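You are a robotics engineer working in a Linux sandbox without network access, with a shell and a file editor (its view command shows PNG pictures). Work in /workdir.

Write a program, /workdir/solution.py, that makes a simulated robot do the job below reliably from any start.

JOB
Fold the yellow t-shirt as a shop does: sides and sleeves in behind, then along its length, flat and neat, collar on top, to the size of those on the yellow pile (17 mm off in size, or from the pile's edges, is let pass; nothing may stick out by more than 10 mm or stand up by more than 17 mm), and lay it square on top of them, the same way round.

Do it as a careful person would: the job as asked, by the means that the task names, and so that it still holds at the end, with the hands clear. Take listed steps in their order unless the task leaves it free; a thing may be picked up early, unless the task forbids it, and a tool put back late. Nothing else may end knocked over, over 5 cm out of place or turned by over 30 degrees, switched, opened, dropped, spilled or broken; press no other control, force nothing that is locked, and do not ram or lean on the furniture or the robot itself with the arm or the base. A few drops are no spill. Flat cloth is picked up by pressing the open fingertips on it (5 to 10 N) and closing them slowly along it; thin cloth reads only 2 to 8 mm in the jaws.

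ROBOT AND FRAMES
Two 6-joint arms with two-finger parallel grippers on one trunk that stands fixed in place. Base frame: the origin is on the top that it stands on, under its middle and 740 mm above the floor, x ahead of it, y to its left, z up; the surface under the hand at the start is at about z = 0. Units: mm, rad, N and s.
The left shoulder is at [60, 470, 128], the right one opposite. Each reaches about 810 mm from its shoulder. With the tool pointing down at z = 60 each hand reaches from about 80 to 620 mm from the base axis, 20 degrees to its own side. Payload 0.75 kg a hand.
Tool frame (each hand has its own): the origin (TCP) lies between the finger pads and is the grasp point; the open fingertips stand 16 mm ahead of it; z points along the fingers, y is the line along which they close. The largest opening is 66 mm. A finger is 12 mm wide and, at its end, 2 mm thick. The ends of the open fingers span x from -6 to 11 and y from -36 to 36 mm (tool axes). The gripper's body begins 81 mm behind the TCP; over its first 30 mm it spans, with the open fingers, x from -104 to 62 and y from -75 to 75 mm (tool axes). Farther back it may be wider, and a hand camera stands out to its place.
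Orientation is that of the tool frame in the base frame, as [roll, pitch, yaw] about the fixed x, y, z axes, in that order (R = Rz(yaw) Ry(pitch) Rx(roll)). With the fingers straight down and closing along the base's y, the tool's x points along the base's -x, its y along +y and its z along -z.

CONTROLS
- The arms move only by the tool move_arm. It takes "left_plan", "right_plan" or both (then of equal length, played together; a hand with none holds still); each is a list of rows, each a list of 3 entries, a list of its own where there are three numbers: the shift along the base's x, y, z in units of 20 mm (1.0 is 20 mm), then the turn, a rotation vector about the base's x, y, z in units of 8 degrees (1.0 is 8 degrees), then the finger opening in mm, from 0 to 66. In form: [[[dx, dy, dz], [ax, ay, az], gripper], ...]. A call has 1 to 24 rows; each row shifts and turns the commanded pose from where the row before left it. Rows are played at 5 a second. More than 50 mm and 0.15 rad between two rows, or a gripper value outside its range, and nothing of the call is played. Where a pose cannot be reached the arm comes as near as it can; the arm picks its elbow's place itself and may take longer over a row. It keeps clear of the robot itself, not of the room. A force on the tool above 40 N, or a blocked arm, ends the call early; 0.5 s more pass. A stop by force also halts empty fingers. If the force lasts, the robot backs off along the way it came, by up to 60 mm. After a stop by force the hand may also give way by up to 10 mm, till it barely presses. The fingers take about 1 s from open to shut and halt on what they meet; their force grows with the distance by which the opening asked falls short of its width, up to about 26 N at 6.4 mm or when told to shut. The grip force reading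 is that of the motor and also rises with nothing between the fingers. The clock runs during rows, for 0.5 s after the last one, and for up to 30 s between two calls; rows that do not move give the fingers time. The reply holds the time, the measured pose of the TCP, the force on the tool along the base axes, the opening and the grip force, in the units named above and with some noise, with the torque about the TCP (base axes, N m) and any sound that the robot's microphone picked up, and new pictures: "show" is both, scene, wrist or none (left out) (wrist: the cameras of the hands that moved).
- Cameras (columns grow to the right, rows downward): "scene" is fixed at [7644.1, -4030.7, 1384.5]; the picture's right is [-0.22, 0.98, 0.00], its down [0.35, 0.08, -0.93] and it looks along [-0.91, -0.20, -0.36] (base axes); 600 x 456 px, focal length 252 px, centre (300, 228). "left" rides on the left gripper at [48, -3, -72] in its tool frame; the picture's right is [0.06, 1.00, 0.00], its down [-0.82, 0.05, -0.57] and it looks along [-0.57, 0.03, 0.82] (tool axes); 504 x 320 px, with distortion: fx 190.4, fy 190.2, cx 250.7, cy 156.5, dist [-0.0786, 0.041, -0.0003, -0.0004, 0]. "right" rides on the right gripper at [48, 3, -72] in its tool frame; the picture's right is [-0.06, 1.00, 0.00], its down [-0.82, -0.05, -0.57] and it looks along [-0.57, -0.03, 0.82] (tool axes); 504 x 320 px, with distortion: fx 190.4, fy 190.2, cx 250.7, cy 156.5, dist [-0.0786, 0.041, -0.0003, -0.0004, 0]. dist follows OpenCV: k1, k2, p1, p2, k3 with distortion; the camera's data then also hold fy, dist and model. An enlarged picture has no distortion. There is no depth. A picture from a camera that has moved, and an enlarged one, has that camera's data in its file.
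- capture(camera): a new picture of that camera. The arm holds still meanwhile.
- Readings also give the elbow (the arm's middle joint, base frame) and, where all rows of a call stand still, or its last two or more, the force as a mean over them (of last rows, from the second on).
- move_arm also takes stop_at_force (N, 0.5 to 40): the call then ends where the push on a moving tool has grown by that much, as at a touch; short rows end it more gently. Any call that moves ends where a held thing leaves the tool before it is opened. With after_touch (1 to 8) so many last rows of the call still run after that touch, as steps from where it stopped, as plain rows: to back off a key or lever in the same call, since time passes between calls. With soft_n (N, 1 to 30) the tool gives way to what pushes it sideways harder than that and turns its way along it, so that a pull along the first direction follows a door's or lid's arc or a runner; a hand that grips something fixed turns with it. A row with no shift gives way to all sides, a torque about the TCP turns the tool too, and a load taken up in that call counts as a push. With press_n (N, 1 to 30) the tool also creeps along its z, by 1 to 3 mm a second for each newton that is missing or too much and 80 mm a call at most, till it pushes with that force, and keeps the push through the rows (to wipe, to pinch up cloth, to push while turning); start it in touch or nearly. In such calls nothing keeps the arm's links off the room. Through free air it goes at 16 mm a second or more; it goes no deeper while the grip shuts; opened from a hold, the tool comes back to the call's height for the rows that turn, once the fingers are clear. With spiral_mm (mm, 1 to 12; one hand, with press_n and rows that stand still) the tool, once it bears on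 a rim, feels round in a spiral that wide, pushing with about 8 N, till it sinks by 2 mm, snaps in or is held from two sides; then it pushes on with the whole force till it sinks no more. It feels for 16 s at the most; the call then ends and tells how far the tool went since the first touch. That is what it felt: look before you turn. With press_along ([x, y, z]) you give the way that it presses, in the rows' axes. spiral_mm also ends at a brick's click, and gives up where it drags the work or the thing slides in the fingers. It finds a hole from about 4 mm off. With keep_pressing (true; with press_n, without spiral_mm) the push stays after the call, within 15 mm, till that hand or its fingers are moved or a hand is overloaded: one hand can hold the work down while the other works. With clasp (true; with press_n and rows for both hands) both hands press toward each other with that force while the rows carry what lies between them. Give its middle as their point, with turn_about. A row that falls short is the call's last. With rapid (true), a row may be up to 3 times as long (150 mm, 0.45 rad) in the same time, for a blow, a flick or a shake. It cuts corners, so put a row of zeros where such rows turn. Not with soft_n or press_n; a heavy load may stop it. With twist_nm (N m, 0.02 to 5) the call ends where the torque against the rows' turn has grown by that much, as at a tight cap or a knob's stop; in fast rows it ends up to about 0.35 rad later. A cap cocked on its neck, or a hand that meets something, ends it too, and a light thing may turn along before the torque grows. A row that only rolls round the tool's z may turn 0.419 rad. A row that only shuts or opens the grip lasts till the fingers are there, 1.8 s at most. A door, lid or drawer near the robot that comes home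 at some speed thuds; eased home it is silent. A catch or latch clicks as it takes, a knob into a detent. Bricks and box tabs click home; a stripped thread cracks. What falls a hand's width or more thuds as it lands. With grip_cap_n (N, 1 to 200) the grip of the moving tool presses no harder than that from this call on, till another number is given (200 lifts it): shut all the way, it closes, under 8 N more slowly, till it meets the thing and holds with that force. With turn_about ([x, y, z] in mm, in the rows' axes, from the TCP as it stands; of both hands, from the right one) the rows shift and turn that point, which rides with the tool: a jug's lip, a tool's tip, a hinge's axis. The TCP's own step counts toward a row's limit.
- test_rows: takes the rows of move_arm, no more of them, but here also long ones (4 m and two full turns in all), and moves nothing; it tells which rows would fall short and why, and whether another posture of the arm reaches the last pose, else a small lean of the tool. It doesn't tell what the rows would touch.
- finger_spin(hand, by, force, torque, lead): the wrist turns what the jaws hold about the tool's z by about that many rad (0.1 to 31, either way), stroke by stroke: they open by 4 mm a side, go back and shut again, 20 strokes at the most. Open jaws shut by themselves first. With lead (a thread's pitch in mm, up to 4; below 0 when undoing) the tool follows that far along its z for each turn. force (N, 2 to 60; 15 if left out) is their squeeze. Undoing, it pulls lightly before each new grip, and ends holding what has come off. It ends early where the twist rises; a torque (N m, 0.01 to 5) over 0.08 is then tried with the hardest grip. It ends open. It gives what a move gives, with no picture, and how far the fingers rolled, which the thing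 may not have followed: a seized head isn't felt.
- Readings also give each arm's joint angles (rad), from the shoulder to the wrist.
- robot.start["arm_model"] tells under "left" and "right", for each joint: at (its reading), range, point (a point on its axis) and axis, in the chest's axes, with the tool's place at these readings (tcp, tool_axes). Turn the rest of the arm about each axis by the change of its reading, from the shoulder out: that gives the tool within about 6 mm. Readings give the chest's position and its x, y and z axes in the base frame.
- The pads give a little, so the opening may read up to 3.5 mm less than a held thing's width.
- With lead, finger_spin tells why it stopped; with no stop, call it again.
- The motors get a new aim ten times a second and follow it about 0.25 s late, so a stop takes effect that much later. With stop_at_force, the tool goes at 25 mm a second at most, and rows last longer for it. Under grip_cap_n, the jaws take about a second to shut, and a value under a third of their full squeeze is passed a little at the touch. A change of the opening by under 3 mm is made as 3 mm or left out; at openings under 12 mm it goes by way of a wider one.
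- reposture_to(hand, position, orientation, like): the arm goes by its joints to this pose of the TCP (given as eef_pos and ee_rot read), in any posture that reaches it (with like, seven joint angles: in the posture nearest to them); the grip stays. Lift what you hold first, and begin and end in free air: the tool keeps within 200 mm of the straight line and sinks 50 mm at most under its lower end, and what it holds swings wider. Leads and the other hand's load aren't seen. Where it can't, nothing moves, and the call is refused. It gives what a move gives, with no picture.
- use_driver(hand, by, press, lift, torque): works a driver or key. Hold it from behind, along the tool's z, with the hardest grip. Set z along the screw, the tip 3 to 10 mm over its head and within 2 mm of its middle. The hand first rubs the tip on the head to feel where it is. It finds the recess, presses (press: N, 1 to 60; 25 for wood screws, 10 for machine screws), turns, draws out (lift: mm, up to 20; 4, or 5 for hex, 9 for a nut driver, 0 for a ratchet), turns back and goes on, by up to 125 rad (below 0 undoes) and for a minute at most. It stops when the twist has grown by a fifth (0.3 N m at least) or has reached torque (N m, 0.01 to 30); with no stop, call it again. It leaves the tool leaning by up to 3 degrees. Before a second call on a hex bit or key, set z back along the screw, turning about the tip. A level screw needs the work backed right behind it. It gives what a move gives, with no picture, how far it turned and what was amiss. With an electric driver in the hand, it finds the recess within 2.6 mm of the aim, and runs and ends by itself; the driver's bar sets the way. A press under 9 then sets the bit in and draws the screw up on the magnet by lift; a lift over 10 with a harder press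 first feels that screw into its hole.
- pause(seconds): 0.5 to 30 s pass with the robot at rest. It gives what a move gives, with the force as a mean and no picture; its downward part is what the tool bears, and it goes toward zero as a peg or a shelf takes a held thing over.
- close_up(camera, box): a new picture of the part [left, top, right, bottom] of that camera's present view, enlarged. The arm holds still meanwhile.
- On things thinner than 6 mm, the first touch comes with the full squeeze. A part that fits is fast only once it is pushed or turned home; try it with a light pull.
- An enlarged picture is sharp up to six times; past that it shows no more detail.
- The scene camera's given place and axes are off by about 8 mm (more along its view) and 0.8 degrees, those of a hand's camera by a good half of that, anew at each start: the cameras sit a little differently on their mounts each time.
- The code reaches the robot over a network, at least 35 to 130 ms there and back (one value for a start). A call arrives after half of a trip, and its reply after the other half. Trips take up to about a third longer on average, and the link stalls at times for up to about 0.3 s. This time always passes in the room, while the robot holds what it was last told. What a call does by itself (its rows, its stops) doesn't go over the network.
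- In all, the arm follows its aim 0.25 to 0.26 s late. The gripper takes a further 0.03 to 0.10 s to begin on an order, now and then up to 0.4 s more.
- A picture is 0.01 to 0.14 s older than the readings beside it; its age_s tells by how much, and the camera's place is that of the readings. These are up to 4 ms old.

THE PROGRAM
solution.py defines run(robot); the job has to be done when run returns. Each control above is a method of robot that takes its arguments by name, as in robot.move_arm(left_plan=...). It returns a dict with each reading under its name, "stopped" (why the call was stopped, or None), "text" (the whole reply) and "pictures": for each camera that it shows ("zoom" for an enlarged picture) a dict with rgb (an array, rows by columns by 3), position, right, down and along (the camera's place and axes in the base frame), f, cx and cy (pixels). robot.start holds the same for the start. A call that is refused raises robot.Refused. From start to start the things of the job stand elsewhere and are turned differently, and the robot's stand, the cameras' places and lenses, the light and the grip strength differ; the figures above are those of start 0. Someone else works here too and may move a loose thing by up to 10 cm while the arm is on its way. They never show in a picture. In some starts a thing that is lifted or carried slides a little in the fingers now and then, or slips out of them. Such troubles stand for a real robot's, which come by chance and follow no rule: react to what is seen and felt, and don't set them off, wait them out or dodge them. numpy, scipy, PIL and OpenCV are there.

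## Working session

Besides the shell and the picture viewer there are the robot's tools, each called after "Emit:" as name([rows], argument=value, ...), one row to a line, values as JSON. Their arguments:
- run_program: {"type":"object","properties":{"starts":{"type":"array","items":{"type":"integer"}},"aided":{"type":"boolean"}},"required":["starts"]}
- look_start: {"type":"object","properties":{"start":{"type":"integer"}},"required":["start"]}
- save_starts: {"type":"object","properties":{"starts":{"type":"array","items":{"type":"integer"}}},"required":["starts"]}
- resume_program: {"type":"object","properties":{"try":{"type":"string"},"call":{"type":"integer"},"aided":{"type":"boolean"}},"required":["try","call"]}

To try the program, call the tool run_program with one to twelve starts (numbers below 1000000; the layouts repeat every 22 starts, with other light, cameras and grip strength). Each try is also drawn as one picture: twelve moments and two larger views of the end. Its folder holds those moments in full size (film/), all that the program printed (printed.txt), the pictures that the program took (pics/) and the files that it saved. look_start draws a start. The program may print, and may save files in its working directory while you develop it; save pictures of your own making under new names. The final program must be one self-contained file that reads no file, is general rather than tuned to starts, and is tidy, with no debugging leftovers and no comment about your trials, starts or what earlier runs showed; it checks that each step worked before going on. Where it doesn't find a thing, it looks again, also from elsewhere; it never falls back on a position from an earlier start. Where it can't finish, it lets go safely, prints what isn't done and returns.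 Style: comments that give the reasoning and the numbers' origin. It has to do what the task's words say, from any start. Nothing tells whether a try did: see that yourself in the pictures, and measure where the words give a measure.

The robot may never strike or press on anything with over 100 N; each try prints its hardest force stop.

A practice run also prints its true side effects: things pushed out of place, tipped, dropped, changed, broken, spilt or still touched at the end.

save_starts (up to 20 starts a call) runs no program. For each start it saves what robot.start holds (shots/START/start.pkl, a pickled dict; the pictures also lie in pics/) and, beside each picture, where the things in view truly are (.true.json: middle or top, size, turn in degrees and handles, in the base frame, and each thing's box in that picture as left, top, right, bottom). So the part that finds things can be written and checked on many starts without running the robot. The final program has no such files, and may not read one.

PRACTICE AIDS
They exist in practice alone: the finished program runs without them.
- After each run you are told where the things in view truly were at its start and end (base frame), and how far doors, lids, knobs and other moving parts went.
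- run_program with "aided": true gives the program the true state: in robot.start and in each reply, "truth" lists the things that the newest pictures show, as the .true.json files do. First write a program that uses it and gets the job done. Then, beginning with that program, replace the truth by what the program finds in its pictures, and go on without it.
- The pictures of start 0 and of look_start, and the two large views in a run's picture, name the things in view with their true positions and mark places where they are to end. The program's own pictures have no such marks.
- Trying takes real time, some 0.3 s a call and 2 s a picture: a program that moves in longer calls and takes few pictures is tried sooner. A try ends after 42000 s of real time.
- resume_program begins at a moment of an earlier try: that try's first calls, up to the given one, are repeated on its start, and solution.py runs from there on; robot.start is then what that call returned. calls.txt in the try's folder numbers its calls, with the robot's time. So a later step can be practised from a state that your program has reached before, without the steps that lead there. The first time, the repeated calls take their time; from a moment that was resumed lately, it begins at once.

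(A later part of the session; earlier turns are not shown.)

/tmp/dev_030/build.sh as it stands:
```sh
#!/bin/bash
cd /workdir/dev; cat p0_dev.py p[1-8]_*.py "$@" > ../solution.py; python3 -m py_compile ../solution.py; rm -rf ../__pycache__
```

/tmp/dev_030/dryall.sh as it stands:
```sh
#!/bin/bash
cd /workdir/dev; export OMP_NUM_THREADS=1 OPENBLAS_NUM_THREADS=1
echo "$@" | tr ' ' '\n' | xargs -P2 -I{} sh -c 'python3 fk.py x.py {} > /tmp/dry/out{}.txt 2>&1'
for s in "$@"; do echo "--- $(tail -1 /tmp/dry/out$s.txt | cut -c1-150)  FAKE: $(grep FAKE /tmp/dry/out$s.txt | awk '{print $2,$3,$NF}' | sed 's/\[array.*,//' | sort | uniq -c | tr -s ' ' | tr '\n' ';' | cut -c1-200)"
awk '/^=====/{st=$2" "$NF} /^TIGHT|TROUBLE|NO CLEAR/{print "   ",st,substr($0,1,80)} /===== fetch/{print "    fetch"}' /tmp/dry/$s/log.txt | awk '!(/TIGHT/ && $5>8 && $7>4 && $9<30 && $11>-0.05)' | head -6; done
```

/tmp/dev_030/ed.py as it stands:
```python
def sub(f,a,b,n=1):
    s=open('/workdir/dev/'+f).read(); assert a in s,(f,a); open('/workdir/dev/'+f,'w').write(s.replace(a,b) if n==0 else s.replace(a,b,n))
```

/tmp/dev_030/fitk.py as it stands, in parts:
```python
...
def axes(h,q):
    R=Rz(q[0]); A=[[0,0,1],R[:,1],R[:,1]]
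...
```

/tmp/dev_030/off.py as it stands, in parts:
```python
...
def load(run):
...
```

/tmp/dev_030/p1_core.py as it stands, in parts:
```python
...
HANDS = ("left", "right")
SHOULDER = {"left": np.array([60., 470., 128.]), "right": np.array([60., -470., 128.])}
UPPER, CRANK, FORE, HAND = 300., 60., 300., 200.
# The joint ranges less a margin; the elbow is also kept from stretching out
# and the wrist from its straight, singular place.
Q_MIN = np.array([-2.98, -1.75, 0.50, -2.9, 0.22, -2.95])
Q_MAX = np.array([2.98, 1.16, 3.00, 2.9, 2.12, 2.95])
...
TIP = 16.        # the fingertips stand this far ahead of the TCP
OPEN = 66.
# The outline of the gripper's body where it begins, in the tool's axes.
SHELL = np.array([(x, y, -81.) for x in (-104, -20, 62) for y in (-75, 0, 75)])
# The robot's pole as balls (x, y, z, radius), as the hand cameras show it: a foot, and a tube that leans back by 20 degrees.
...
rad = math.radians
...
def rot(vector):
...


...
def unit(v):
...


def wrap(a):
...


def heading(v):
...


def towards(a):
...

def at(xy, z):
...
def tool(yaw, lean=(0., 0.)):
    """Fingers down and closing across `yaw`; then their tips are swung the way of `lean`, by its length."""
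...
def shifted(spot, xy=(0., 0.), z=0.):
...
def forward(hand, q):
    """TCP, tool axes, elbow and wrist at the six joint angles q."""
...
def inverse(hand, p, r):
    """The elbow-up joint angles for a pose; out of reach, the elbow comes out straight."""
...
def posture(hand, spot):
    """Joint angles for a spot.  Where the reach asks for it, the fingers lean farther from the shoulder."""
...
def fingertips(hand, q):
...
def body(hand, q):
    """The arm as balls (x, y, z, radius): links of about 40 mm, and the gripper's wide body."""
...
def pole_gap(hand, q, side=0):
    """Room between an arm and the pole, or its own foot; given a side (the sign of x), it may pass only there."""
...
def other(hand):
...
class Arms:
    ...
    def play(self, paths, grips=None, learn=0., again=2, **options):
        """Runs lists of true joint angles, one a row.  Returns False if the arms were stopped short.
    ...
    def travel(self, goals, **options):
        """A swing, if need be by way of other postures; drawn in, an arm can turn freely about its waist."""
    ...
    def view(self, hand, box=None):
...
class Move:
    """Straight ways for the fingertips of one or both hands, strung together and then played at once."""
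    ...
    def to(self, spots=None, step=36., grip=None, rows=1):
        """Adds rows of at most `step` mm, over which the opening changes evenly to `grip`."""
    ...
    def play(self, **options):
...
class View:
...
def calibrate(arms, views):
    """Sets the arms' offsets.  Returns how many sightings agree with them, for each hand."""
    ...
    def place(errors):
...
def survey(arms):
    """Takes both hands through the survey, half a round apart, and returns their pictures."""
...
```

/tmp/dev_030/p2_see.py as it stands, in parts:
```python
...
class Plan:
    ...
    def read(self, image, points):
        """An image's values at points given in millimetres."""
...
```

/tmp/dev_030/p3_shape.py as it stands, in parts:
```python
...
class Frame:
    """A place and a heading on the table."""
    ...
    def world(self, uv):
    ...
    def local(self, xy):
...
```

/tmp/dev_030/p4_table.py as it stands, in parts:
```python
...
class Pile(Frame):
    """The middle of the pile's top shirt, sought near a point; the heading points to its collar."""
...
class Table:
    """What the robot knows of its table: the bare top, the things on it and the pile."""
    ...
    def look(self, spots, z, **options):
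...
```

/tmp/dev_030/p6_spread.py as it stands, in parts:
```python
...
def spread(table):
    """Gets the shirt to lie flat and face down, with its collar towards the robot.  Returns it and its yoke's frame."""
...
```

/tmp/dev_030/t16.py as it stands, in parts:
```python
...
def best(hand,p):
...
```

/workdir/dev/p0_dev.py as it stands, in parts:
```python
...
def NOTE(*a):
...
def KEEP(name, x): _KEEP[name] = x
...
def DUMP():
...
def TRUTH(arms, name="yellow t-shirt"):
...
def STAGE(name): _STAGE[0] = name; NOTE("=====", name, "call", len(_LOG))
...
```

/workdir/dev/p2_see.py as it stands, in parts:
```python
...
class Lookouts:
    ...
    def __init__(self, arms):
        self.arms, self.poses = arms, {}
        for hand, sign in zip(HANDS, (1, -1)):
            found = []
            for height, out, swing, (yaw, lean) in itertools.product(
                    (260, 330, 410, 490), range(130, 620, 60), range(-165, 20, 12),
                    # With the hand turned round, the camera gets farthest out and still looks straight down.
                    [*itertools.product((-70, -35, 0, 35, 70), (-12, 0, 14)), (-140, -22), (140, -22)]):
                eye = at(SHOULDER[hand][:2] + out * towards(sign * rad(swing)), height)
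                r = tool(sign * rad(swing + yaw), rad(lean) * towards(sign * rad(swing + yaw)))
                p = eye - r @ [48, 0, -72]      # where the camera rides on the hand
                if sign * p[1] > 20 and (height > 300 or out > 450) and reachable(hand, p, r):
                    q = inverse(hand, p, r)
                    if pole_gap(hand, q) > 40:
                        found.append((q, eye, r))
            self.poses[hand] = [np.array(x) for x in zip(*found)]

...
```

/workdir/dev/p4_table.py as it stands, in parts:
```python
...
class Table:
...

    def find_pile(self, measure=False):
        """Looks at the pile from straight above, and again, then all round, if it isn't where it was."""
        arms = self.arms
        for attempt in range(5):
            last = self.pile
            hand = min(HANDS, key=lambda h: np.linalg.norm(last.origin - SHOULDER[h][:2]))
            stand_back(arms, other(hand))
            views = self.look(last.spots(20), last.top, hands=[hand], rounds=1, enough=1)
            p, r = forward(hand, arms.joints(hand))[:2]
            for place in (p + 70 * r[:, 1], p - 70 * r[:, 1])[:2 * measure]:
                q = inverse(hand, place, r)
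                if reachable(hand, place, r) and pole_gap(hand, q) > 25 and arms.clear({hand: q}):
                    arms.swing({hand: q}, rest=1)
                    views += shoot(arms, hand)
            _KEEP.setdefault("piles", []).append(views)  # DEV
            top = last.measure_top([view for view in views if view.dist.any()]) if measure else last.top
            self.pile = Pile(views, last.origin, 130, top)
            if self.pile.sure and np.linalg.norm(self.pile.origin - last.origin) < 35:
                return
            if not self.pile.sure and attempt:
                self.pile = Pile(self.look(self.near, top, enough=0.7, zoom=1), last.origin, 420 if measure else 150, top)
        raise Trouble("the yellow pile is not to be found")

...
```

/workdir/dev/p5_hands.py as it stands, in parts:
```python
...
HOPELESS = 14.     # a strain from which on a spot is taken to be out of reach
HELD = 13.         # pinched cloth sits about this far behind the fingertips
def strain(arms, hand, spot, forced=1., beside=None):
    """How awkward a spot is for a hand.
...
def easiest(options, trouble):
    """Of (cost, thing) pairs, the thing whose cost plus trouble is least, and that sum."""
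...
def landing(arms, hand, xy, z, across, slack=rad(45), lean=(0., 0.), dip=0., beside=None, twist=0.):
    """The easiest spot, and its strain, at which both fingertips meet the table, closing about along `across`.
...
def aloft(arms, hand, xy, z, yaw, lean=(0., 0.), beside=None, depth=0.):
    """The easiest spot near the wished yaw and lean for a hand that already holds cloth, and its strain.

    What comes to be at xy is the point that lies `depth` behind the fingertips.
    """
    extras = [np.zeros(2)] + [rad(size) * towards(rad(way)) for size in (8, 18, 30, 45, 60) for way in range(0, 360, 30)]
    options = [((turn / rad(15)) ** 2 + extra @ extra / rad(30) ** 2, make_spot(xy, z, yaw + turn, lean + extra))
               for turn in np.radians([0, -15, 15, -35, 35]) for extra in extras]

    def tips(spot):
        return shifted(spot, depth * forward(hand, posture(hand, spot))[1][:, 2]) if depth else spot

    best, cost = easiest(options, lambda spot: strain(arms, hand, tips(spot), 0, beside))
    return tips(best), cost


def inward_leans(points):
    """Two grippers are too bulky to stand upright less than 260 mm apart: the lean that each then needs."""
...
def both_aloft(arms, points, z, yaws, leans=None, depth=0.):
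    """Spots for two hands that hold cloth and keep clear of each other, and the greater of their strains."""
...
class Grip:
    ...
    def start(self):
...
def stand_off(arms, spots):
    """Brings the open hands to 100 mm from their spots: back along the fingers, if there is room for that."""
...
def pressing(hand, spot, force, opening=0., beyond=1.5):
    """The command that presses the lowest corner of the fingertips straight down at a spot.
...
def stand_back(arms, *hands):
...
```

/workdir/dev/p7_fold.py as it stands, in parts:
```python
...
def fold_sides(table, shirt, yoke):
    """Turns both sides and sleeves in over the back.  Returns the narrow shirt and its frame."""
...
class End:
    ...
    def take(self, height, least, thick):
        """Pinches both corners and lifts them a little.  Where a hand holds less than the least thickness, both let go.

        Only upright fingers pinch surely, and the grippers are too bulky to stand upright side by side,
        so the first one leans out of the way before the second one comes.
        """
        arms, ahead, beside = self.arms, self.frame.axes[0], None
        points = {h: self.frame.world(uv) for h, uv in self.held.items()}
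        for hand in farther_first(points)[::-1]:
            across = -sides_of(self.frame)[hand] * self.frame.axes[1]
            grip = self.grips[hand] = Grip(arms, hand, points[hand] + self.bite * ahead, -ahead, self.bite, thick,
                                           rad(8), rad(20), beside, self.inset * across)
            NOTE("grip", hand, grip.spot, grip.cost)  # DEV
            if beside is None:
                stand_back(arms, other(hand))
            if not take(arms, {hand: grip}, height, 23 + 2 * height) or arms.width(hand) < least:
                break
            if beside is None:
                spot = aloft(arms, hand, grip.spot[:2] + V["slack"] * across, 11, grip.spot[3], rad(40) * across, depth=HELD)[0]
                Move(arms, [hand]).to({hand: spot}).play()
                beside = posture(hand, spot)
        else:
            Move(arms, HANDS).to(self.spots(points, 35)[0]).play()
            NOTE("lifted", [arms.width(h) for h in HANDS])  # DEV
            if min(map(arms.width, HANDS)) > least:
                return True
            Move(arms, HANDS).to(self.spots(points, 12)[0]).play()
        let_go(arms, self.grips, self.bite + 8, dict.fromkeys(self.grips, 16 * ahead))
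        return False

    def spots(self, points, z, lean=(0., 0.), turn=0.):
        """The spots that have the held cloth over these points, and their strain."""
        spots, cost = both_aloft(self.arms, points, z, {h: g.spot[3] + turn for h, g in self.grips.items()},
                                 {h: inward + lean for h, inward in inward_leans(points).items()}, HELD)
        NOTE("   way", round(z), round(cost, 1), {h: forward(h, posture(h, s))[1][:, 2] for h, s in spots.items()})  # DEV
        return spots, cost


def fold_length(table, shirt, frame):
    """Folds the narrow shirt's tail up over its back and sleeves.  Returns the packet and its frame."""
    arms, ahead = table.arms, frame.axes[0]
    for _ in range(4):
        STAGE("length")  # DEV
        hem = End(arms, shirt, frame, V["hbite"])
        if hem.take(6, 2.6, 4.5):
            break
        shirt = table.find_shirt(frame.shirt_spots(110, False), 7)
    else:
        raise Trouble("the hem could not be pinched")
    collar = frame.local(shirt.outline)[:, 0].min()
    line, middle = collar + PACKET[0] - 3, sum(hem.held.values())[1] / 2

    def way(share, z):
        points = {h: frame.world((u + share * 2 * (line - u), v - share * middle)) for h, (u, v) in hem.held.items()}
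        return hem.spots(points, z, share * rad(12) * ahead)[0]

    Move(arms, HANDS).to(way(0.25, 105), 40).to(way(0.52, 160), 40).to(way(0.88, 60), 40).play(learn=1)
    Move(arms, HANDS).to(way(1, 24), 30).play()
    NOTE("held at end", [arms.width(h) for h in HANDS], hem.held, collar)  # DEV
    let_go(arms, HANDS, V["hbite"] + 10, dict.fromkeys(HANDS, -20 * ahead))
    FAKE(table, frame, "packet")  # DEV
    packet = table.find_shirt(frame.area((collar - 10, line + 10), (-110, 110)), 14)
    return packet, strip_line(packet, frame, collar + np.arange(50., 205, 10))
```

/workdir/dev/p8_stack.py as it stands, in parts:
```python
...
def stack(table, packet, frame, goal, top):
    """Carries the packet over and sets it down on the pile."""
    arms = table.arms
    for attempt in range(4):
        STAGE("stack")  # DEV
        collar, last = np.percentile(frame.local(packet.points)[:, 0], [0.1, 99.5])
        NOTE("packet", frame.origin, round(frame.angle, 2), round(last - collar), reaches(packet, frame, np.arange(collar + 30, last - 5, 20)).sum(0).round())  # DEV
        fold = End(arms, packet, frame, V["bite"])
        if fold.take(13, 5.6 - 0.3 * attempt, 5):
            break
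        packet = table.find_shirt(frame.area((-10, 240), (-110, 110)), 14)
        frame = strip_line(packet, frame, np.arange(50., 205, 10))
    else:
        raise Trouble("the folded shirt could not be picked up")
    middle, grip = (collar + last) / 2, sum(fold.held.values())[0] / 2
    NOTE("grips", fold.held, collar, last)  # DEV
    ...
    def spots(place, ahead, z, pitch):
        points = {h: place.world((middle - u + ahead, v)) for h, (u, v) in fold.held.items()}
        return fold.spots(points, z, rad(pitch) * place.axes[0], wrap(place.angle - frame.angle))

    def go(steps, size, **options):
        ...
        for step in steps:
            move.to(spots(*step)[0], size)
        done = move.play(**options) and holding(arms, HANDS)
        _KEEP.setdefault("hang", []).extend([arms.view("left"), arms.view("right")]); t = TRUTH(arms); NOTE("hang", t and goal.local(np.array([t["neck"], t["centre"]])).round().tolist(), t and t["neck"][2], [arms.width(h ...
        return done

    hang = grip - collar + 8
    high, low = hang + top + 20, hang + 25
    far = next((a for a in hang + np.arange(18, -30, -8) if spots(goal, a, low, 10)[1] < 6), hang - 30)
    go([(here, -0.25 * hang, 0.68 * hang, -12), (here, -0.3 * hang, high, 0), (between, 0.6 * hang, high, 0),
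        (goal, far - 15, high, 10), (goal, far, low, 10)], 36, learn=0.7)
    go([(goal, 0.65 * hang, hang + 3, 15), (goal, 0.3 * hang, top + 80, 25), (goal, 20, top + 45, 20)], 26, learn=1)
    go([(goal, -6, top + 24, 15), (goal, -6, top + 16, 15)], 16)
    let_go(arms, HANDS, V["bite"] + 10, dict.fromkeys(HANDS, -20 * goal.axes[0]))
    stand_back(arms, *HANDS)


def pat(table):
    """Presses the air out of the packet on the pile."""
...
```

```bash
cd /workdir/dev && python3 t49.py 032 && python3 t50.py 032 && python3 - <<'E'
from off import *
L,K=load('032_start288')
print(K['final_T']); print(K['pile_T'])
E
cat off.py; cat t41.py
```

```text
286 [[-121, 88], [-121, -97], [72, 109], [86, -94]] [-1.2 -0.2] 1.8
288 [[-99, 88], [-112, -93], [115, 83], [102, -103]] [-1.6 -0.4] 1.1
290 [[-112, 75], [-109, -102], [109, 94], [116, -78]] [-3.  -0.4] 0.5
295 [[-111, 85], [-110, -91], [98, 93], [104, -99]] [-10.5   1.7] 0.3
296 [[-106, 87], [-104, -102], [105, 84], [100, -90]] [ 0.6 -0. ] 0.3
297 [[-103, 81], [-101, -87], [104, 91], [103, -99]] [-3.3 -1.5] 0.2
298 [[-133, 84], [-112, -85], [76, 118], [103, -46]] [-2.5  5.9] 1.1
299 [[-105, 96], [-105, -99], [94, 94], [104, -90]] [-6.5  0.6] -0.3
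300 [[-121, 84], [-97, -88], [71, 112], [106, -68]] [-4.7  0.7] 0.5
301 [[-128, 77], [-109, -81], [84, 94], [105, -76]] [-6.4  5.7] 1.1
305 [[-125, 89], [-96, -93], [100, 114], [127, -54]] [-3.6  6.1] 0.7
307 [[-142, 84], [-101, -99], [66, 109], [94, -52]] [0.1 0.7] 0.7
start skew dl dr dm pl pr wl wr nosel noser insl insr neck
[[286.   12.3  -7.7  -4.7   5.   -9.9  -2.1   7.3   7.   38.1  36.2  24.   34.1 -19.9]
 [288.   -7.9  -2.2  -1.8   7.4  14.4  24.1   7.    7.2  20.3  25.9  23.7  30.6   0.3]
 [290.   21.4  -8.3  -3.3   2.   15.8  21.2   6.7   7.4  22.7  23.2  17.7  40.3  -0.5]
 [295.    0.1  -0.3  -3.4  -0.2   8.2  21.    7.3   6.6  32.9  29.   26.2  33.8  -3.9]
 [296.    4.1  -2.   -5.1   0.9  15.6   8.7   6.6   7.4  24.9  18.9  21.4  37.6  -5.6]
 [297.   -1.3  -0.9   0.1   2.   15.7  34.5   7.5   7.1  22.6  20.   20.2  26.8   2.8]
 [298.   36.6 -10.9  -2.6   2.3 -11.8  25.1   7.3   7.6  47.   31.7  21.4  27.2 -19.5]
 [299.    3.4  -0.3  -2.4  -6.1  17.3  20.1   7.    7.3  27.   31.   29.1  33.9  -4.8]
 [300.   24.2  -8.3  -3.9 -10.6  -7.4  12.7   7.4   7.4  31.4  21.9  21.7  31.1  -9.5]
 [301.   11.1 -11.5  -5.3  10.2 -43.9   9.9   7.1   6.8  42.8  19.8  14.4  22.3 -10.8]
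 [305.   32.2  -5.8  -1.   -4.2  -2.5  21.9   7.6   6.9  39.7  20.4  27.6  33.    5. ]
 [307.   35.5 -16.2  -2.4  -1.2 -46.8  16.1   7.5   7.5  54.   27.7  21.   39.5 -20.4]]
d [-2.52, 6.22] 8.4
d dm [-2.57, -0.99, 6.68] 6.4
d dm p [-3.23, -0.9, 0.19, 8.44] 6.1
d p w [-3.82, 0.38, 3.55, 9.79] 7.6
nose [-0.38, 32.38] 5.4
nose w [-0.36, 4.98, 31.32] 5.2
neck [0.3, -4.84] 5.5
286 (0,-2,3.0) (1,-0,-0.1) (-0,-0,0.7) (-1,-0,1.8) | eyes [-49 -89 487] [-55 -90 494] [-110   55  488] sd sd [[0.04 0.06 0.06 0.02 0.02 0.24] [0.05 0.07 0.07 0.02 0.03 0.24]] n 1591 0.257
288 (-2,0,1.0) (2,-1,0.3) (2,-1,0.7) (-2,-0,1.1) | eyes [ 23 -79 497] [ 19 -79 503] [-79   7 493] sd sd [[0.03 0.06 0.06 0.02 0.02 0.24] [0.03 0.05 0.05 0.01 0.02 0.24]] n 2153 0.224
290 (-9,1,0.6) (-3,1,0.0) (-3,-0,0.7) (-3,-0,0.5) | eyes [ -18 -104  486] [ -27 -102  492] [ -16 -103  487] sd sd [[0.04 0.06 0.06 0.02 0.02 0.24] [0.04 0.06 0.06 0.02 0.02 0.24]] n 1799 0.243
295 (-8,-0,0.6) (-5,1,0.0) (-6,-1,0.8) (-11,2,0.3) | eyes [ 53 -64 489] [ 50 -66 494] [-102  -58  491] sd sd [[0.04 0.06 0.06 0.01 0.02 0.24] [0.04 0.06 0.06 0.02 0.02 0.24]] n 1822 0.263
296 (-5,1,-0.7) (0,-1,1.2) (1,0,0.4) (1,-0,0.3) | eyes [ -36 -173  501] [ -23 -106  505] [ -20 -102  501] sd sd [[0.03 0.05 0.05 0.02 0.02 0.24] [0.03 0.05 0.05 0.01 0.02 0.24]] n 2147 0.252
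297 (-7,-1,0.1) (-1,-1,-0.1) (-1,-2,-0.3) (-3,-1,0.2) | eyes [ 51 -49 495] [ 46 -53 495] [-67 -21 495] sd sd [[0.05 0.06 0.06 0.02 0.03 0.24] [0.05 0.07 0.07 0.02 0.02 0.24]] n 1283 0.261
298 (2,-2,2.8) (2,2,1.5) (2,2,1.1) (-2,6,1.1) | eyes [ 35 -71 488] [ 28 -72 492] [-84 -43 488] sd sd [[0.05 0.06 0.05 0.01 0.02 0.24] [0.05 0.08 0.08 0.03 0.04 0.24]] n 1379 0.257
299 (-11,-0,0.8) (-2,1,-0.9) (-3,0,1.0) (-7,1,-0.3) | eyes [  79 -114  493] [113 -71 500] [-79 -70 493] sd sd [[0.04 0.05 0.05 0.01 0.02 0.24] [0.04 0.07 0.07 0.02 0.03 0.24]] n 1779 0.274
300 (-5,1,2.1) (-5,1,0.3) (-1,-0,0.2) (-5,1,0.5) | eyes [-150 -118  498] [ 47 -94 501] [-132    2  493] sd sd [[0.04 0.06 0.06 0.02 0.02 0.24] [0.04 0.06 0.06 0.02 0.02 0.24]] n 1775 0.240
301 (-5,5,-0.8) (-3,7,-1.7) (-3,6,-0.6) (-6,5,1.1) | eyes [-11 -61 490] [-44   6 495] [-51 -52 489] sd sd [[0.05 0.05 0.05 0.02 0.02 0.24] [0.04 0.06 0.07 0.02 0.03 0.24]] n 1388 0.235
305 (-3,2,1.2) (2,7,0.2) (1,7,0.3) (-4,6,0.7) | eyes [  71 -111  491] [ 73 -36 491] [-80 -46 493] sd sd [[0.04 0.06 0.06 0.01 0.02 0.24] [0.04 0.07 0.07 0.02 0.03 0.24]] n 1981 0.301
307 (2,1,0.9) (2,1,-0.1) (4,2,-0.2) (0,1,0.7) | eyes [ 12 -97 407] [ 99 -60 489] [-21 -51 492] sd sd [[0.03 0.05 0.05 0.01 0.02 0.24] [0.03 0.06 0.06 0.02 0.03 0.24]] n 1885 0.201
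{'name': 'yellow t-shirt', 'centre': [246.0, -177.0, 75.0], 'corners': [[141.0, -98.0, 79.0], [154.0, -279.0, 76.0], [370.0, -258.0, 77.0], [355.0, -71.0, 67.0]], 'top_z': 94.0, 'own_corners': [[316.0, -120.0, 69.0], [315.0, -220.0, 76.0], [285.0, -180.0, 82.0], [267.0, -166.0, 69.0]], 'lies_open': 0.31, 'neck': [367.0, -156.0, 65.0]}
{'name': 'folded yellow t-shirt', 'centre': [255.0, -171.0, 52.0], 'size': [189.0, 229.0, 21.0], 'yaw': -82.0, 'tilt': 0, 'foot_top_z': [42.0, 62.0]}
# offline helpers
import sys, os, glob, json
for f in ['p0_dev.py']+sorted(glob.glob('/workdir/dev/p[1-8]_*.py')):
    exec(compile(open(os.path.join('/workdir/dev',f)).read(),f,'exec'))
np.set_printoptions(suppress=True,linewidth=200,precision=2)
class FakeRobot:
    def __init__(s,start): s.start=start
def UNPACK(x):
    if isinstance(x,list): return [UNPACK(y) for y in x]
    if isinstance(x,dict):
        if '__view__' in x:
            v=View.__new__(View); v.fellow=np.r_[0,DRAWN_IN]; v.unhidden=None; v.layers=None; v.gain=np.ones(3,np.float32); v.__dict__.update(x['__view__'])
            if v.rgb.ndim<3: v.rgb=np.ascontiguousarray(cv2.imdecode(v.rgb,1)[...,::-1])
            return v
        return {k:UNPACK(v) for k,v in x.items()}
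    return x
def load(run):
    L,K=pickle.load(open(f'/workdir/runs/{run}/log.pkl','rb')); return L,UNPACK(K)
def save(path,img): cv2.imwrite(path,np.ascontiguousarray(np.clip(img,0,255).astype(np.uint8)[...,::-1]))
def tile(ims,cols,labels=None):
    ims=[np.clip(i if i.ndim==3 else np.dstack([i]*3),0,255).astype(np.uint8) for i in ims]
    h=max(i.shape[0] for i in ims);w=max(i.shape[1] for i in ims)
    W=np.zeros((h*((len(ims)+cols-1)//cols),w*cols,3),np.uint8)
    for k,i in enumerate(ims):
        y,x=(k//cols)*h,(k%cols)*w; W[y:y+i.shape[0],x:x+i.shape[1]]=i
        if labels: cv2.putText(W,str(labels[k]),(x+3,y+14),0,.5,(255,0,255),1,cv2.LINE_AA)
    return W
def grid(img,P,step=50):
    """plan image turned so that x is up and y is left, with a labelled grid"""
    im=np.ascontiguousarray(np.clip(img,0,255).astype(np.uint8)[::-1,::-1]); H,W=im.shape[:2]
    x0,y0=P.origin; x1,y1=P.xy[-1,-1]
    for x in range(int(np.ceil(x0/step))*step,int(x1)+1,step):
        r=int(round((x1-x)/P.cell)); cv2.putText(im,str(x),(1,r-2),0,.35,(200,0,0),1,cv2.LINE_AA)
        for y in range(int(np.ceil(y0/step))*step,int(y1)+1,step):
            c=int(round((y1-y)/P.cell)); cv2.drawMarker(im,(c,r),(255,0,0),cv2.MARKER_CROSS,5)
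    for y in range(int(np.ceil(y0/step))*step,int(y1)+1,step):
        cv2.putText(im,str(y),(int((y1-y)/P.cell)+2,H-3),0,.35,(200,0,0),1,cv2.LINE_AA)
    return im
def px(P,xy):
    x1,y1=P.xy[-1,-1]; return (int(round((y1-xy[1])/P.cell)),int(round((x1-xy[0])/P.cell)))
def marks(im,P,T):
    if not T: return im
    for k,c in enumerate(T['own_corners']+[T['neck']]):
        cv2.circle(im,px(P,c),3,(0,0,255),-1); cv2.putText(im,['h0','h1','s2','s3','n'][k],tuple(np.add(px(P,c),(4,-3)).tolist()),0,.4,(0,0,255),1,cv2.LINE_AA)
    return im
PL=json.load(open('/workdir/dev/piles.json'))
def layout(s):
    L,K=load(f'012_start{s}' if s<11 else f'013_start{s}')
    V=K['scan']+K['survey']; G={h:np.ones(3,np.float32) for h in HANDS}
    for v in V: v.gain=G[v.hand]
    balance(V); return L,K
def fake_table(s):
    q=PL[str(s)]; p=Pile.__new__(Pile); Frame.__init__(p,q[:2],rad(q[2])); p.top=62
    T=Table.__new__(Table); T.plan=Plan((0,0),850,5.); T.pile=p
    T.margin,T.things=pickle.load(open(f'/tmp/table{s}.pkl','rb'))[:2]
    T.arms=Arms(FakeRobot(pickle.load(open(f'/workdir/shots/{s}/start.pkl','rb')))); T.arms.skyline=T.skyline; T.arms.side=-1 if s==17 else 1
    return T
# final views in the pile's true frame
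from t18 import *
R=sys.argv[1]; ims=[];lab=[]
for a in sys.argv[2].split(','):
    s,*key=a.split(':'); key=(key or ['final'])[0]; L,K=load(f'{R}_start{s}' if '_' not in s else s)
    if key not in K: continue
    T=K[key+'_T']; t=K['pile_T']; F=Frame(t['centre'][:2],rad(t['yaw']+90))
    P2=Plan(t['centre'],np.array([170,160]),1.)
    m=P2.mosaic(K[key][:4],80)[0]
    g=m[...,:2].mean(2); m=m*(1+1.0*(g-cv2.GaussianBlur(g,(0,0),16))/np.maximum(g,30))[...,None]
    im=marks(grid(m*.95,P2,100),P2,T); out=[im]
    if '-h' in sys.argv:
        P=Plan(t['centre'],np.array([170,160]),1.25); H,q,n=relief(P,K[key],np.r_[0,np.arange(63,126,3.)])
        c=cv2.applyColorMap(np.clip((H-62)*255/50,0,255).astype(np.uint8),cv2.COLORMAP_TURBO)[...,::-1]*np.clip(q/.4,0,1)[...,None]
        out.append(cv2.resize(grid(c,P,1000),im.shape[1::-1]))
    for x in out: cv2.polylines(x,[np.array([px(P2,F.world((a*114.5,b*94.5))) for a,b in ((1,1),(1,-1),(-1,-1),(-1,1))])],True,(0,160,0),1)
    ims+=out; lab+=[f'{s} {key} top {T["top_z"]-62}','' ][:len(out)]
save('/tmp/a.png',tile(ims,int(sys.argv[3]) if len(sys.argv)>3 else 4,lab))
```

```bash
cd /workdir && ls runs/032_start307; cat runs/032_start307/printed.txt | tail -5; for d in runs/*_start*; do s=${d##*start}; if [ $((s%22)) = 21 ]; then echo $d $(tail -1 $d/calls.txt | cut -c1-60) $(grep -il leaflet $d/*.txt 2>/dev/null); fi; done; cd dev; python3 - <<'E'
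from off import *
L,K=load('032_start307')
last=None
for i,(c,a,r) in enumerate(L):
    for t in r.get('truth') or []:
        if 'leaflet' in t['name']:
            s=json.dumps(t)
            if s!=last: print(i,r.get('time_s'),s[:260]); last=s
E
```

```text
calls.txt
film
film.png
log.pkl
log.txt
pics
printed.txt
solution.py
runs/007_start21 24 57.9 s capture
runs/013_start21 98 107.6 s move_arm
runs/023_start21 13 0.5 s test_rows
runs/024_start21 101 94.6 s move_arm
runs/025_start21 447 384.8 s close_up
runs/032_start307 367 336.4 s close_up
```

```bash
cd /workdir/dev; python3 - <<'E'
from off import *
L,K=load('032_start307')
print({t['name'] for c,a,r in L for t in r.get('truth') or []})
# replay rows
prev=None
for i,(c,a,r) in enumerate(L):
    if c=='move_arm' and prev is not None:
        for h in HANDS:
            if h+'_plan' not in a: continue
            p=np.array(prev[h+'_eef_pos'],float); R=Rotation.from_euler('xyz',prev[h+'_ee_rot']).as_matrix(); best=(1e9,)
            for s,t,g in a[h+'_plan']:
                p=p+20*np.array(s); R=rot(np.array(t)*rad(8))@R
                q=inverse(h,p,R); B=body(h,q); d=np.linalg.norm(B[:,:3]-(302,-752,133),axis=1)-B[:,3]
                if d.min()<best[0]: best=(d.min().round(),B[d.argmin()].round(),q)
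            if best[0]<290: print(i,h,best)
    if 'left_eef_pos' in r: prev=r
    if r.get('sound') or 'thud' in r.get('text','') or 'heard' in r.get('text',''): print(i,'SOUND',r['text'][-200:])
print(L[0][2].keys()); print(L[0][2]['right_eef_pos'])
E
ls /workdir/shots/21 /workdir/shots/21/pics; grep -l leaflet /workdir/shots/21/pics/*.json
```

```text
{'card box', 'folded yellow t-shirt', 'yellow t-shirt', 'tape roll'}
331 right (np.float64(228.0), array([ 164., -658.,  345.,   42.]), array([ 2.08, -0.98,  2.45, -0.39,  1.29,  0.27]))
dict_keys(['stopped', 'text', 'time_s', 'left_eef_pos', 'left_ee_rot', 'left_wrist_force', 'left_mean force', 'left_wrist_torque', 'left_width', 'left_grasp_force', 'left_joint angles', 'left_elbow', 'right_eef_pos', 'right_ee_rot', 'right_wrist_force', 'right_mean force', 'right_wrist_torque', 'right_width', 'right_grasp_force', 'right_joint angles', 'right_elbow', "left joints allow a turn about the tool's z of", "right joints allow a turn about the tool's z of", 'chest position', 'chest axes', 'truth'])
[351.2, -188.3, 295.7]
/workdir/shots/21:
pics
start.pkl

/workdir/shots/21/pics:
000_left.json
000_left.png
000_left.true.json
000_right.json
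000_right.png
000_right.true.json
000_scene.json
000_scene.png
000_scene.true.json
/workdir/shots/21/pics/000_left.true.json
/workdir/shots/21/pics/000_right.true.json
/workdir/shots/21/pics/000_scene.true.json
```

View /workdir/runs/032_start307/film.png

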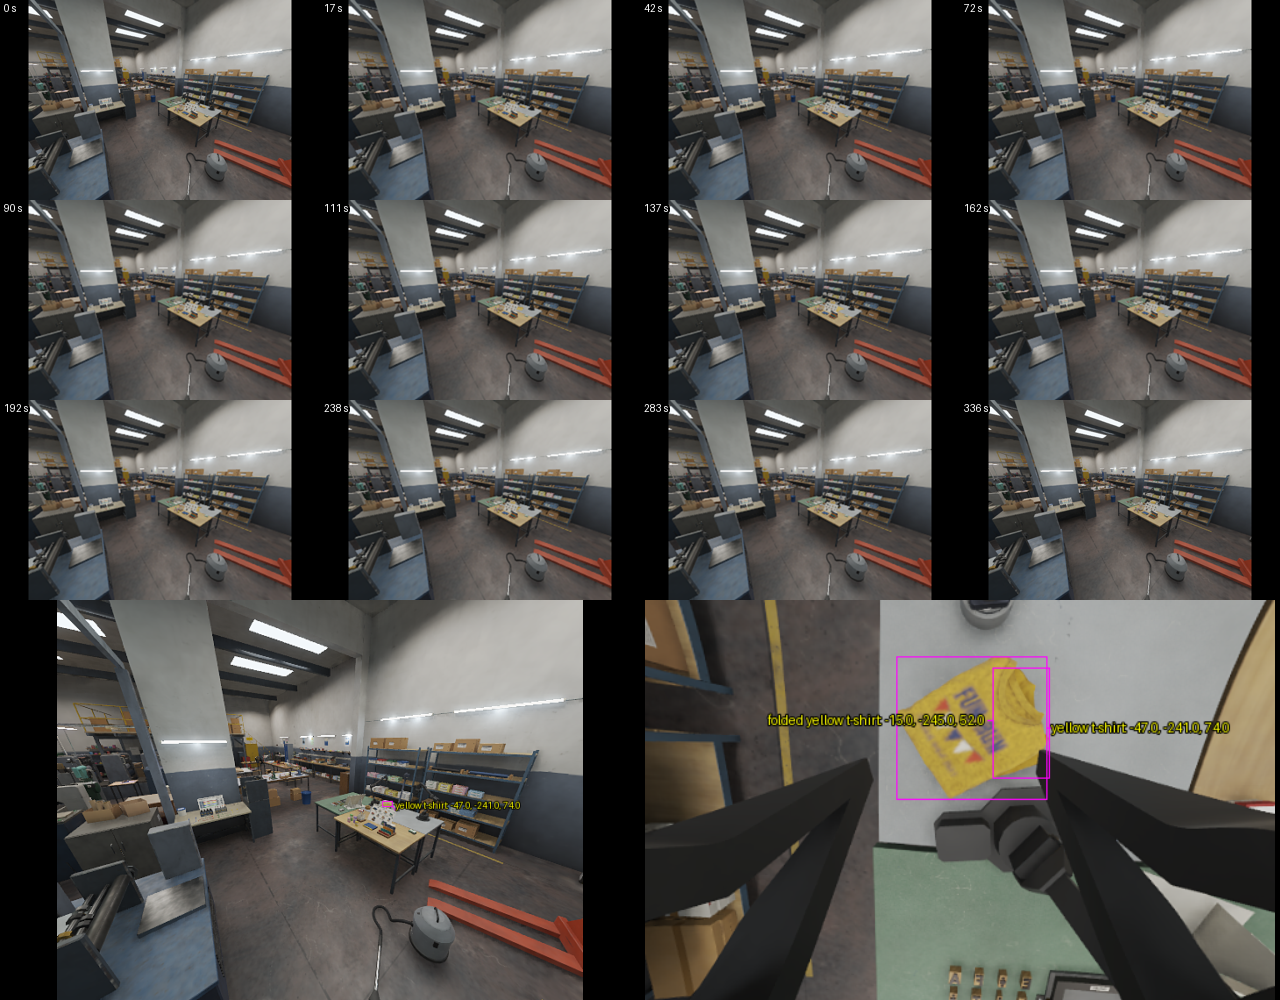

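```bash
cd /workdir/dev; python3 - <<'E'
import json,glob
for f in ['scene','right']:
    T=json.load(open(f'/workdir/shots/21/pics/000_{f}.true.json'))
    T=T if isinstance(T,list) else T.get('things',T)
    for t in T:
        if 'forme' in t['name'] or f=='right': print(f,json.dumps(t)[:200])
E
python3 -c "
import pickle;s=pickle.load(open('/workdir/shots/21/start.pkl','rb'));print(s['right_eef_pos'],s['left_eef_pos'])"; ls /workdir/runs/032_start307/pics | head -5
```

```text
scene {"name": "forme leaflet", "centre": [302.0, -752.0, 133.0], "size": [420.0, 193.0, 265.0], "yaw": -8.0, "tilt": 0, "foot_top_z": [0.0, 265.0], "box": [401, 219, 419, 236]}
right {"name": "tape roll", "centre": [323.0, -461.0, 24.0], "size": [110.0, 110.0, 48.0], "yaw": -98.0, "tilt": 0, "foot_top_z": [0.0, 48.0], "box": [185, -8, 309, 56]}
right {"name": "card box", "centre": [554.0, -473.0, 18.0], "size": [94.0, 58.0, 36.0], "yaw": 90.0, "tilt": 0, "foot_top_z": [0.0, 36.0], "box": [218, 147, 281, 191]}
right {"name": "forme leaflet", "centre": [302.0, -752.0, 133.0], "size": [420.0, 193.0, 265.0], "yaw": -8.0, "tilt": 0, "foot_top_z": [0.0, 265.0], "box": [-49, -33, 120, 178]}
[395.6, -469.6, 204.8] [299.2, 386.8, 310.7]
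000_left.json
000_left.png
000_right.json
000_right.png
000_scene.json
```

```bash
cd /workdir/dev; grep -n "^#33[0-4]\|=====" ../runs/032_start307/log.txt | tail -8 | cut -c1-170; python3 - <<'E'
from off import *
for s in range(22):
    S={}
    for f in glob.glob(f'/workdir/shots/{s}/pics/*.true.json'):
        T=json.load(open(f)); T=T if isinstance(T,list) else T['things']
        for t in T:
            if 'size' in t and 'foot_top_z' in t: S[t['name']+str(t.get('centre'))]=t
    out=[]
    for t in S.values():
        if t['foot_top_z'][1]<110 or 'centre' not in t: continue
        F=Frame(t['centre'][:2],rad(t.get('yaw',0)))
        for h in HANDS:
            d=np.linalg.norm(np.maximum(np.abs(F.local(SHOULDER[h]))-np.array(t['size'][:2])/2,0))
            if d<330: out.append(f"{t['name']} {h[0]} d{d:.0f} top{t['foot_top_z'][1]:.0f} at{t['centre'][:2]}")
    if out: print(s,out)
for d in sorted(glob.glob('/workdir/runs/032*')):
    L=pickle.load(open(d+'/log.pkl','rb'))[0]; prev=None; lo={h:(9,) for h in HANDS}
    for i,(c,a,r) in enumerate(L):
        if c=='move_arm' and prev is not None:
            for h in HANDS:
                p=np.array(prev[h+'_eef_pos'],float); R=Rotation.from_euler('xyz',prev[h+'_ee_rot']).as_matrix()
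                for s,t,g in a.get(h+'_plan',[]):
                    p=p+20*np.array(s); R=rot(np.array(t)*rad(8))@R; lo[h]=min(lo[h],(round(float(inverse(h,p,R)[1]),2),i))
        if 'left_eef_pos' in r: prev=r
    print(d[-3:],lo,len(L))
E
```

```text
104:===== side call 185
122:===== side call 215
138:===== smooth call 241
148:===== smooth call 259
159:===== length call 280
198:===== stack call 315
233:#332 t=301.5 wall=2252  |l n=13 [ -85.4 -200.8  106.6] e=[ 4. -2. -1.] w=7.1 Fz=-2.2 |r n=13 [ -44.5 -315.8  108.5] e=[ 0. -2.  1.] w=7.5 Fz=7.1
245:===== pat call 347
0 ['forme leaflet r d284 top265 at[521.0, -697.0]']
6 ['forme leaflet r d241 top265 at[277.0, -853.0]']
7 ['forme leaflet r d294 top265 at[452.0, -811.0]']
8 ['forme leaflet r d268 top265 at[465.0, -756.0]']
12 ['forme leaflet r d248 top265 at[319.0, -842.0]']
15 ['forme leaflet r d224 top265 at[380.0, -772.0]']
16 ['forme leaflet r d293 top265 at[528.0, -703.0]']
20 ['forme leaflet r d245 top265 at[433.0, -760.0]']
21 ['forme leaflet r d164 top265 at[302.0, -752.0]']
286 {'left': (-0.83, 6), 'right': (-0.89, 349)} 387
288 {'left': (-0.84, 6), 'right': (-0.92, 417)} 449
290 {'left': (-0.83, 6), 'right': (-1.06, 446)} 478
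295 {'left': (-0.83, 6), 'right': (-0.99, 468)} 506
296 {'left': (-0.83, 6), 'right': (-0.93, 396)} 427
297 {'left': (-0.83, 6), 'right': (-1.14, 382)} 421
298 {'left': (-0.83, 6), 'right': (-1.03, 377)} 413
299 {'left': (-0.83, 6), 'right': (-0.93, 399)} 439
300 {'left': (-0.82, 6), 'right': (-1.13, 425)} 466
301 {'left': (-0.84, 6), 'right': (-1.0, 463)} 515
305 {'left': (-0.84, 6), 'right': (-1.05, 410)} 449
307 {'left': (-0.83, 6), 'right': (-1.0, 331)} 367
```

```bash
cd /workdir/dev; cp -r /workdir/dev /tmp/dev_032; cat ed.py; python3 - <<'E'
from ed import sub
sub('p1_core.py','''# The joint ranges less a margin; the elbow is also kept from stretching out
# and the wrist from its straight, singular place.
Q_MIN = np.array([-2.98, -1.75,''','''# The joint ranges less a margin.  The elbow is also kept from stretching out, the wrist from its straight,
# singular place, and the upper arm from leaning back so far that it sweeps lower than 280 mm where no camera looks.
Q_MIN = np.array([-2.98, -0.84,''')
sub('p1_core.py','''OPEN = 66.
''','''OPEN = 66.
CAMERA = np.array([48., 0., -72.])    # where it rides on the hand, in the tool's axes
''')
sub('p2_see.py','p = eye - r @ [48, 0, -72]      # where the camera rides on the hand','p = eye - r @ CAMERA')
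sub('p5_hands.py','''    What comes to be at xy is the point that lies `depth` behind the fingertips.
''','''    What comes to be at xy is the point that lies `depth` behind the fingertips; a matrix gives each direction its own.
''')
sub('p5_hands.py','''        return shifted(spot, depth * forward(hand, posture(hand, spot))[1][:, 2]) if depth else spot''',
'''        return shifted(spot, np.dot(depth, forward(hand, posture(hand, spot))[1][:2, 2])) if np.any(depth) else spot''')
sub('p7_fold.py','''    def spots(self, points, z, lean=(0., 0.), turn=0.):
        """The spots that have the held cloth over these points, and their strain."""
        spots, cost = both_aloft(self.arms, points, z, {h: g.spot[3] + turn for h, g in self.grips.items()},
                                 {h: inward + lean for h, inward in inward_leans(points).items()}, HELD)''','''    def spots(self, points, z, lean=(0., 0.), turn=0., depth=HELD):
        """The spots that have the held cloth over these points, and their strain."""
        spots, cost = both_aloft(self.arms, points, z, {h: g.spot[3] + turn for h, g in self.grips.items()},
                                 {h: inward + lean for h, inward in inward_leans(points).items()}, depth)''')
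sub('p7_fold.py','V["slack"]','6'); 
s=open('p7_fold.py').read().replace('V["hbite"] + 10','hem.bite + 10').replace('V["hbite"]','30'); open('p7_fold.py','w').write(s)
s=open('p8_stack.py').read().replace('V["bite"] + 10','fold.bite + 10').replace('V["bite"]','32'); open('p8_stack.py','w').write(s)
sub('p8_stack.py','''        points = {h: place.world((middle - u + ahead, v)) for h, (u, v) in fold.held.items()}
        return fold.spots(points, z, rad(pitch) * place.axes[0], wrap(place.angle - frame.angle))''','''        points = {h: place.world((middle - grip + ahead + v / 35, v + 4)) for h, (_, v) in fold.held.items()}
        # The thick cloth leaves the fingers straight and only then bends, as if they were longer.
        depth = place.axes.T @ np.diag([-19, HELD]) @ place.axes
        return fold.spots(points, z, rad(pitch) * place.axes[0], wrap(place.angle - frame.angle), depth)''')
sub('p8_stack.py','''(goal, 20, top + 45, 20)], 26, learn=1)
    go([(goal, -6, top + 24, 15), (goal, -6, top + 16, 15)], 16)''','''(goal, 29, top + 45, 20)], 26, learn=1)
    go([(goal, 3, top + 24, 15), (goal, 3, top + 16, 15)], 16)''')
sub('p8_stack.py','hang + np.arange(18, -30, -8)','hang + np.arange(22, -30, -8)')
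sub('p4_table.py','''    def find_pile(self, measure=False):''','''    def overlook(self):
        """Pictures from one place right over the pile, between which the hand tilts to take in all of it.

        Seen from there, the top shirt's edges hide those of the shirts under it, and by as much on each side.
        """
        arms, middle = self.arms, self.pile.origin
        hand = min(HANDS, key=lambda h: np.linalg.norm(middle - SHOULDER[h][:2]))
        stand_back(arms, other(hand))
        options = []
        for height, yaw in itertools.product((340, 380, 430), np.radians(np.arange(0, 360, 15))):
            turns = [tool(yaw, rad(lean) * towards(yaw)) for lean in (6, -10, -26)]
            joints = np.array([inverse(hand, at(middle, height) - r @ CAMERA, r) for r in turns])
            options.append((height / 20 + np.abs(joints[0] - arms.joints(hand)).max(), joints))
        joints, _ = easiest(options, lambda poses: sum(100 * np.maximum(np.maximum(Q_MIN - q, q - Q_MAX), 0).sum()
                                                       + max(0., 25 - pole_gap(hand, q)) for q in poses))
        NOTE("overlook", _, joints[1])  # DEV
        views = []
        for q in joints:
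            arms.travel({hand: np.clip(q, Q_MIN, Q_MAX)}, rest=1, grips={hand: OPEN})
            views.append(arms.view(hand))
        return views

    def find_pile(self, measure=False):''')
E
cat > x.py <<'E'
V = {}
PILES = [[167.0, -211.0, 31.0], [197.0, -209.0, -19.0], [255.0, -171.0, 8.0], [175.0, -168.0, -8.0], [222.0, -191.0, 23.0], [197.0, -212.0, -34.0], [203.0, -176.0, -13.0], [226.0, -151.0, -9.0], [239.0, -199.0, -36.0], [125.0, -231.0, -7.0], [201.0, -210.0, -6.0], [165.0, -272.0, -12.0], [84.0, -222.0, 8.0], [229.0, -265.0, -28.0], [127.0, -186.0, 18.0], [40.0, -208.0, 24.0], [253.0, -103.0, -13.0], [38.0, 229.0, -170.0], [251.0, -228.0, 29.0], [123.0, -232.0, 3.0], [252.0, -115.0, -33.0], [-15.0, -245.0, 14.0]]
def PICK(pile):
    n = int(np.argmin([np.linalg.norm(pile.origin - p[:2]) + 150 * abs(wrap(pile.angle - rad(p[2]))) for p in PILES]))
    k = ORDER.index(n) if n in ORDER else n
    V.update(how=("push", "slide")[k % 2], off=[(0, 20, 0), (0, -8, -7), (20, 0, 0), (-20, 0, 0), (0, 8, 7), (0, 0, 0)][k // 2 % 6])
    NOTE("layout", n, "variant", V)
ORDER = [1, 5, 16, 20, 14, 15, 8, 18, 6, 7, 21, 12]
def final(table, name):
    A, pile = table.arms, table.pile
    views = table.overlook()
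    hand = views[0].hand
    if name == "final":
        views = table.look(pile.spots(10), 80, hands=[hand], rounds=1, enough=1) + views
    KEEP(name, views); t = TRUTH(A); KEEP(name + "_T", t); p = TRUTH(A, "folded yellow t-shirt"); KEEP("pile_T", p)
    if not t: return np.array([(-110, 110), (-110, -70), (100, 120), (100, -60)], float)
    F = Frame(p["centre"][:2], rad(p["yaw"] + 90))
    NOTE(name, "top", t["top_z"], "local", F.local(np.array(t["corners"])).round().tolist(), "own", F.local(np.array(t["own_corners"])).round().tolist(), "neck", F.local(np.array(t["neck"])).round())
    return np.array(sorted(pile.local(np.array(t["corners"])).tolist(), key=lambda p: (p[0] > 0, p[1] < 0)))
def slide(table, shift, turn):
    arms, pile = table.arms, table.pile
    hand = min(HANDS, key=lambda h: np.linalg.norm(pile.origin - SHOULDER[h][:2]))
    spot = landing(arms, hand, pile.world(-shift), pile.top + 9, pile.angle, rad(20), -rad(10) * unit(shift) @ pile.axes)[0]
    stand_off(arms, {hand: spot})
    Move(arms, [hand]).to({hand: shifted(spot, z=40)}, 24).play(learn=1)
    pressed = pressing(hand, spot, 1.5, OPEN)
    end = shifted(pressed, shift @ pile.axes) + [0, 0, 0, turn, 0, 0]
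    Move(arms, [hand]).to({hand: pressed}, 14).to().to({hand: end}, 7).to().to().to({hand: shifted(end, z=30)}, 12).to({hand: shifted(end, z=110)}).play()
def push(table, edge, outward, out):
    arms, pile = table.arms, table.pile
    hand = min(HANDS, key=lambda h: np.linalg.norm(pile.origin - SHOULDER[h][:2]))
    outward = np.array(outward, float) @ pile.axes
    start, cost = landing(arms, hand, pile.world(edge) + (out + 26) * outward, pile.top - 5, heading(outward) + math.pi / 2, rad(4))
    NOTE("push", edge, outward, out, cost)
    if cost > HOPELESS: return
    flank = 11 if forward(hand, posture(hand, start))[1][:2, 0] @ outward < 0 else 6
    stand_off(arms, {hand: start})
    Move(arms, [hand]).to({hand: shifted(start, z=45)}, 24).play(learn=1)
    near = shifted(start, -(out + 26 - flank - 3) * outward, 2); over = shifted(near, -9 * outward, 6)
    Move(arms, [hand]).to({hand: start}, 18).to({hand: near}, 8).to({hand: over}, 6).to().to().to({hand: shifted(over, 16 * outward, 6)}, 10).to({hand: shifted(over, 20 * outward, 110)}).play()
def run(robot):
    arms = Arms(robot)
    try:
        views = survey(arms)
        NOTE(calibrate(arms, views))
        table = Table(arms, views); NOTE("true pile", TRUTH(arms, "folded yellow t-shirt"))
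        PICK(table.pile)
        shirt, yoke = spread(table)
        shirt, frame = fold_sides(table, shirt, yoke)
        packet, frame = fold_length(table, shirt, frame)
        views = table.overlook(); KEEP("bare", views); table.pile = pile = Pile(views, table.pile.origin, 130, table.pile.top); NOTE("true pile", TRUTH(arms, "folded yellow t-shirt")); KEEP("bare_T", TRUTH(arms, "folded yellow t-shirt"))
        stack(table, packet, frame, Frame(pile.world(V["off"][:2]), pile.angle + rad(V["off"][2])), pile.top)
        final(table, "laid"); STAGE("pat"); pat(table); c = final(table, "shifted0")
        for k in (1, 2):
            STAGE("shift")
            if V["how"] == "slide":
                shift, turn = np.array([-3, 0]) - c.mean(0), -(c[2:, 1].mean() - c[:2, 1].mean()) / 215
                NOTE("lies slide", shift, round(math.degrees(turn), 1))
                slide(table, shift, turn)
            else:
                sides = [(c[0, 1], c[2, 1], (0, 1)), (-c[1, 1], -c[3, 1], (0, -1))]
                options = [(max(a, b) - 94.5, (np.clip(3 * (b - a), -55, 55), 94.5 * n[1]), n) for a, b, n in sides]
                options += [(-c[:2, 0].mean() - 114.5, (-114.5, 0), (-1, 0)), (c[2:, 0].mean() + 6 - 114.5, (108, 0), (1, 0))]
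                out, edge, n = max(options, key=lambda o: o[0]); NOTE("lies push", round(out), np.round(edge), n)
                if out < 3: break
                push(table, edge, n, out)
            c = final(table, f"shifted{k}")
        STAGE("pat"); pat(table); final(table, "final")
    except Trouble as trouble:
        NOTE("TROUBLE", trouble); print("Not done:", trouble)
    except Exception:
        import traceback; NOTE("CRASH", traceback.format_exc()); print("crash")
    finally:
        DUMP()
E
./build.sh x.py; time ./dryall.sh 21 12 15 16 20 1; grep -h "overlook\|^push" /tmp/dry/{21,12,15,16,20,1}/log.txt | cut -c1-90 | awk 'NR%4==0'
```

```text
def sub(f,a,b,n=1):
    s=open('/workdir/dev/'+f).read(); assert a in s,(f,a); open('/workdir/dev/'+f,'w').write(s.replace(a,b) if n==0 else s.replace(a,b,n))
--- 21 sim time 279 cpu 24  FAKE:  3 unreachable right 262;
    stack 245 TIGHT arms 38 pole 20 intrusion 0 joints -0.11
--- 12 sim time 305 cpu 22  FAKE:  5 unreachable right 259;
    stack 242 TIGHT arms 26 pole 23 intrusion 0 joints -0.16
--- 15 sim time 209 cpu 22  FAKE:  1 unreachable right 255;
    stack 238 TIGHT arms 27 pole 23 intrusion 0 joints -0.07
--- 16 sim time 265 cpu 24  FAKE: 
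--- 20 sim time 300 cpu 25  FAKE: 
--- 1 sim time 219 cpu 22  FAKE: 
push (np.float64(30.0), 94.5) [-0.24  0.97] 25.5 1.0018497896460352
overlook 17.322421242870885 [ 2.13 -0.3   1.79 -0.15  1.75 -1.03]
overlook 17.534574076623926 [ 1.72 -0.29  1.78 -0.16  1.72 -1.18]
overlook 17.884547114819803 [ 1.83 -0.17  1.66 -0.13  1.77 -0.8 ]
push (np.float64(-55.0), 94.5) [0.22 0.97] 307.06969019035967 215.16144039984368
overlook 17.46710637967008 [0.92 0.15 1.28 0.17 1.69 1.72]
overlook 17.687668199381246 [ 1.23  0.25  1.14 -0.16  1.83 -1.16]
overlook 17.95778732522567 [ 1.26 -0.07  1.55 -0.13  1.77 -0.86]
real	1m12.406s
user	2m13.432s
sys	0m7.864s
```

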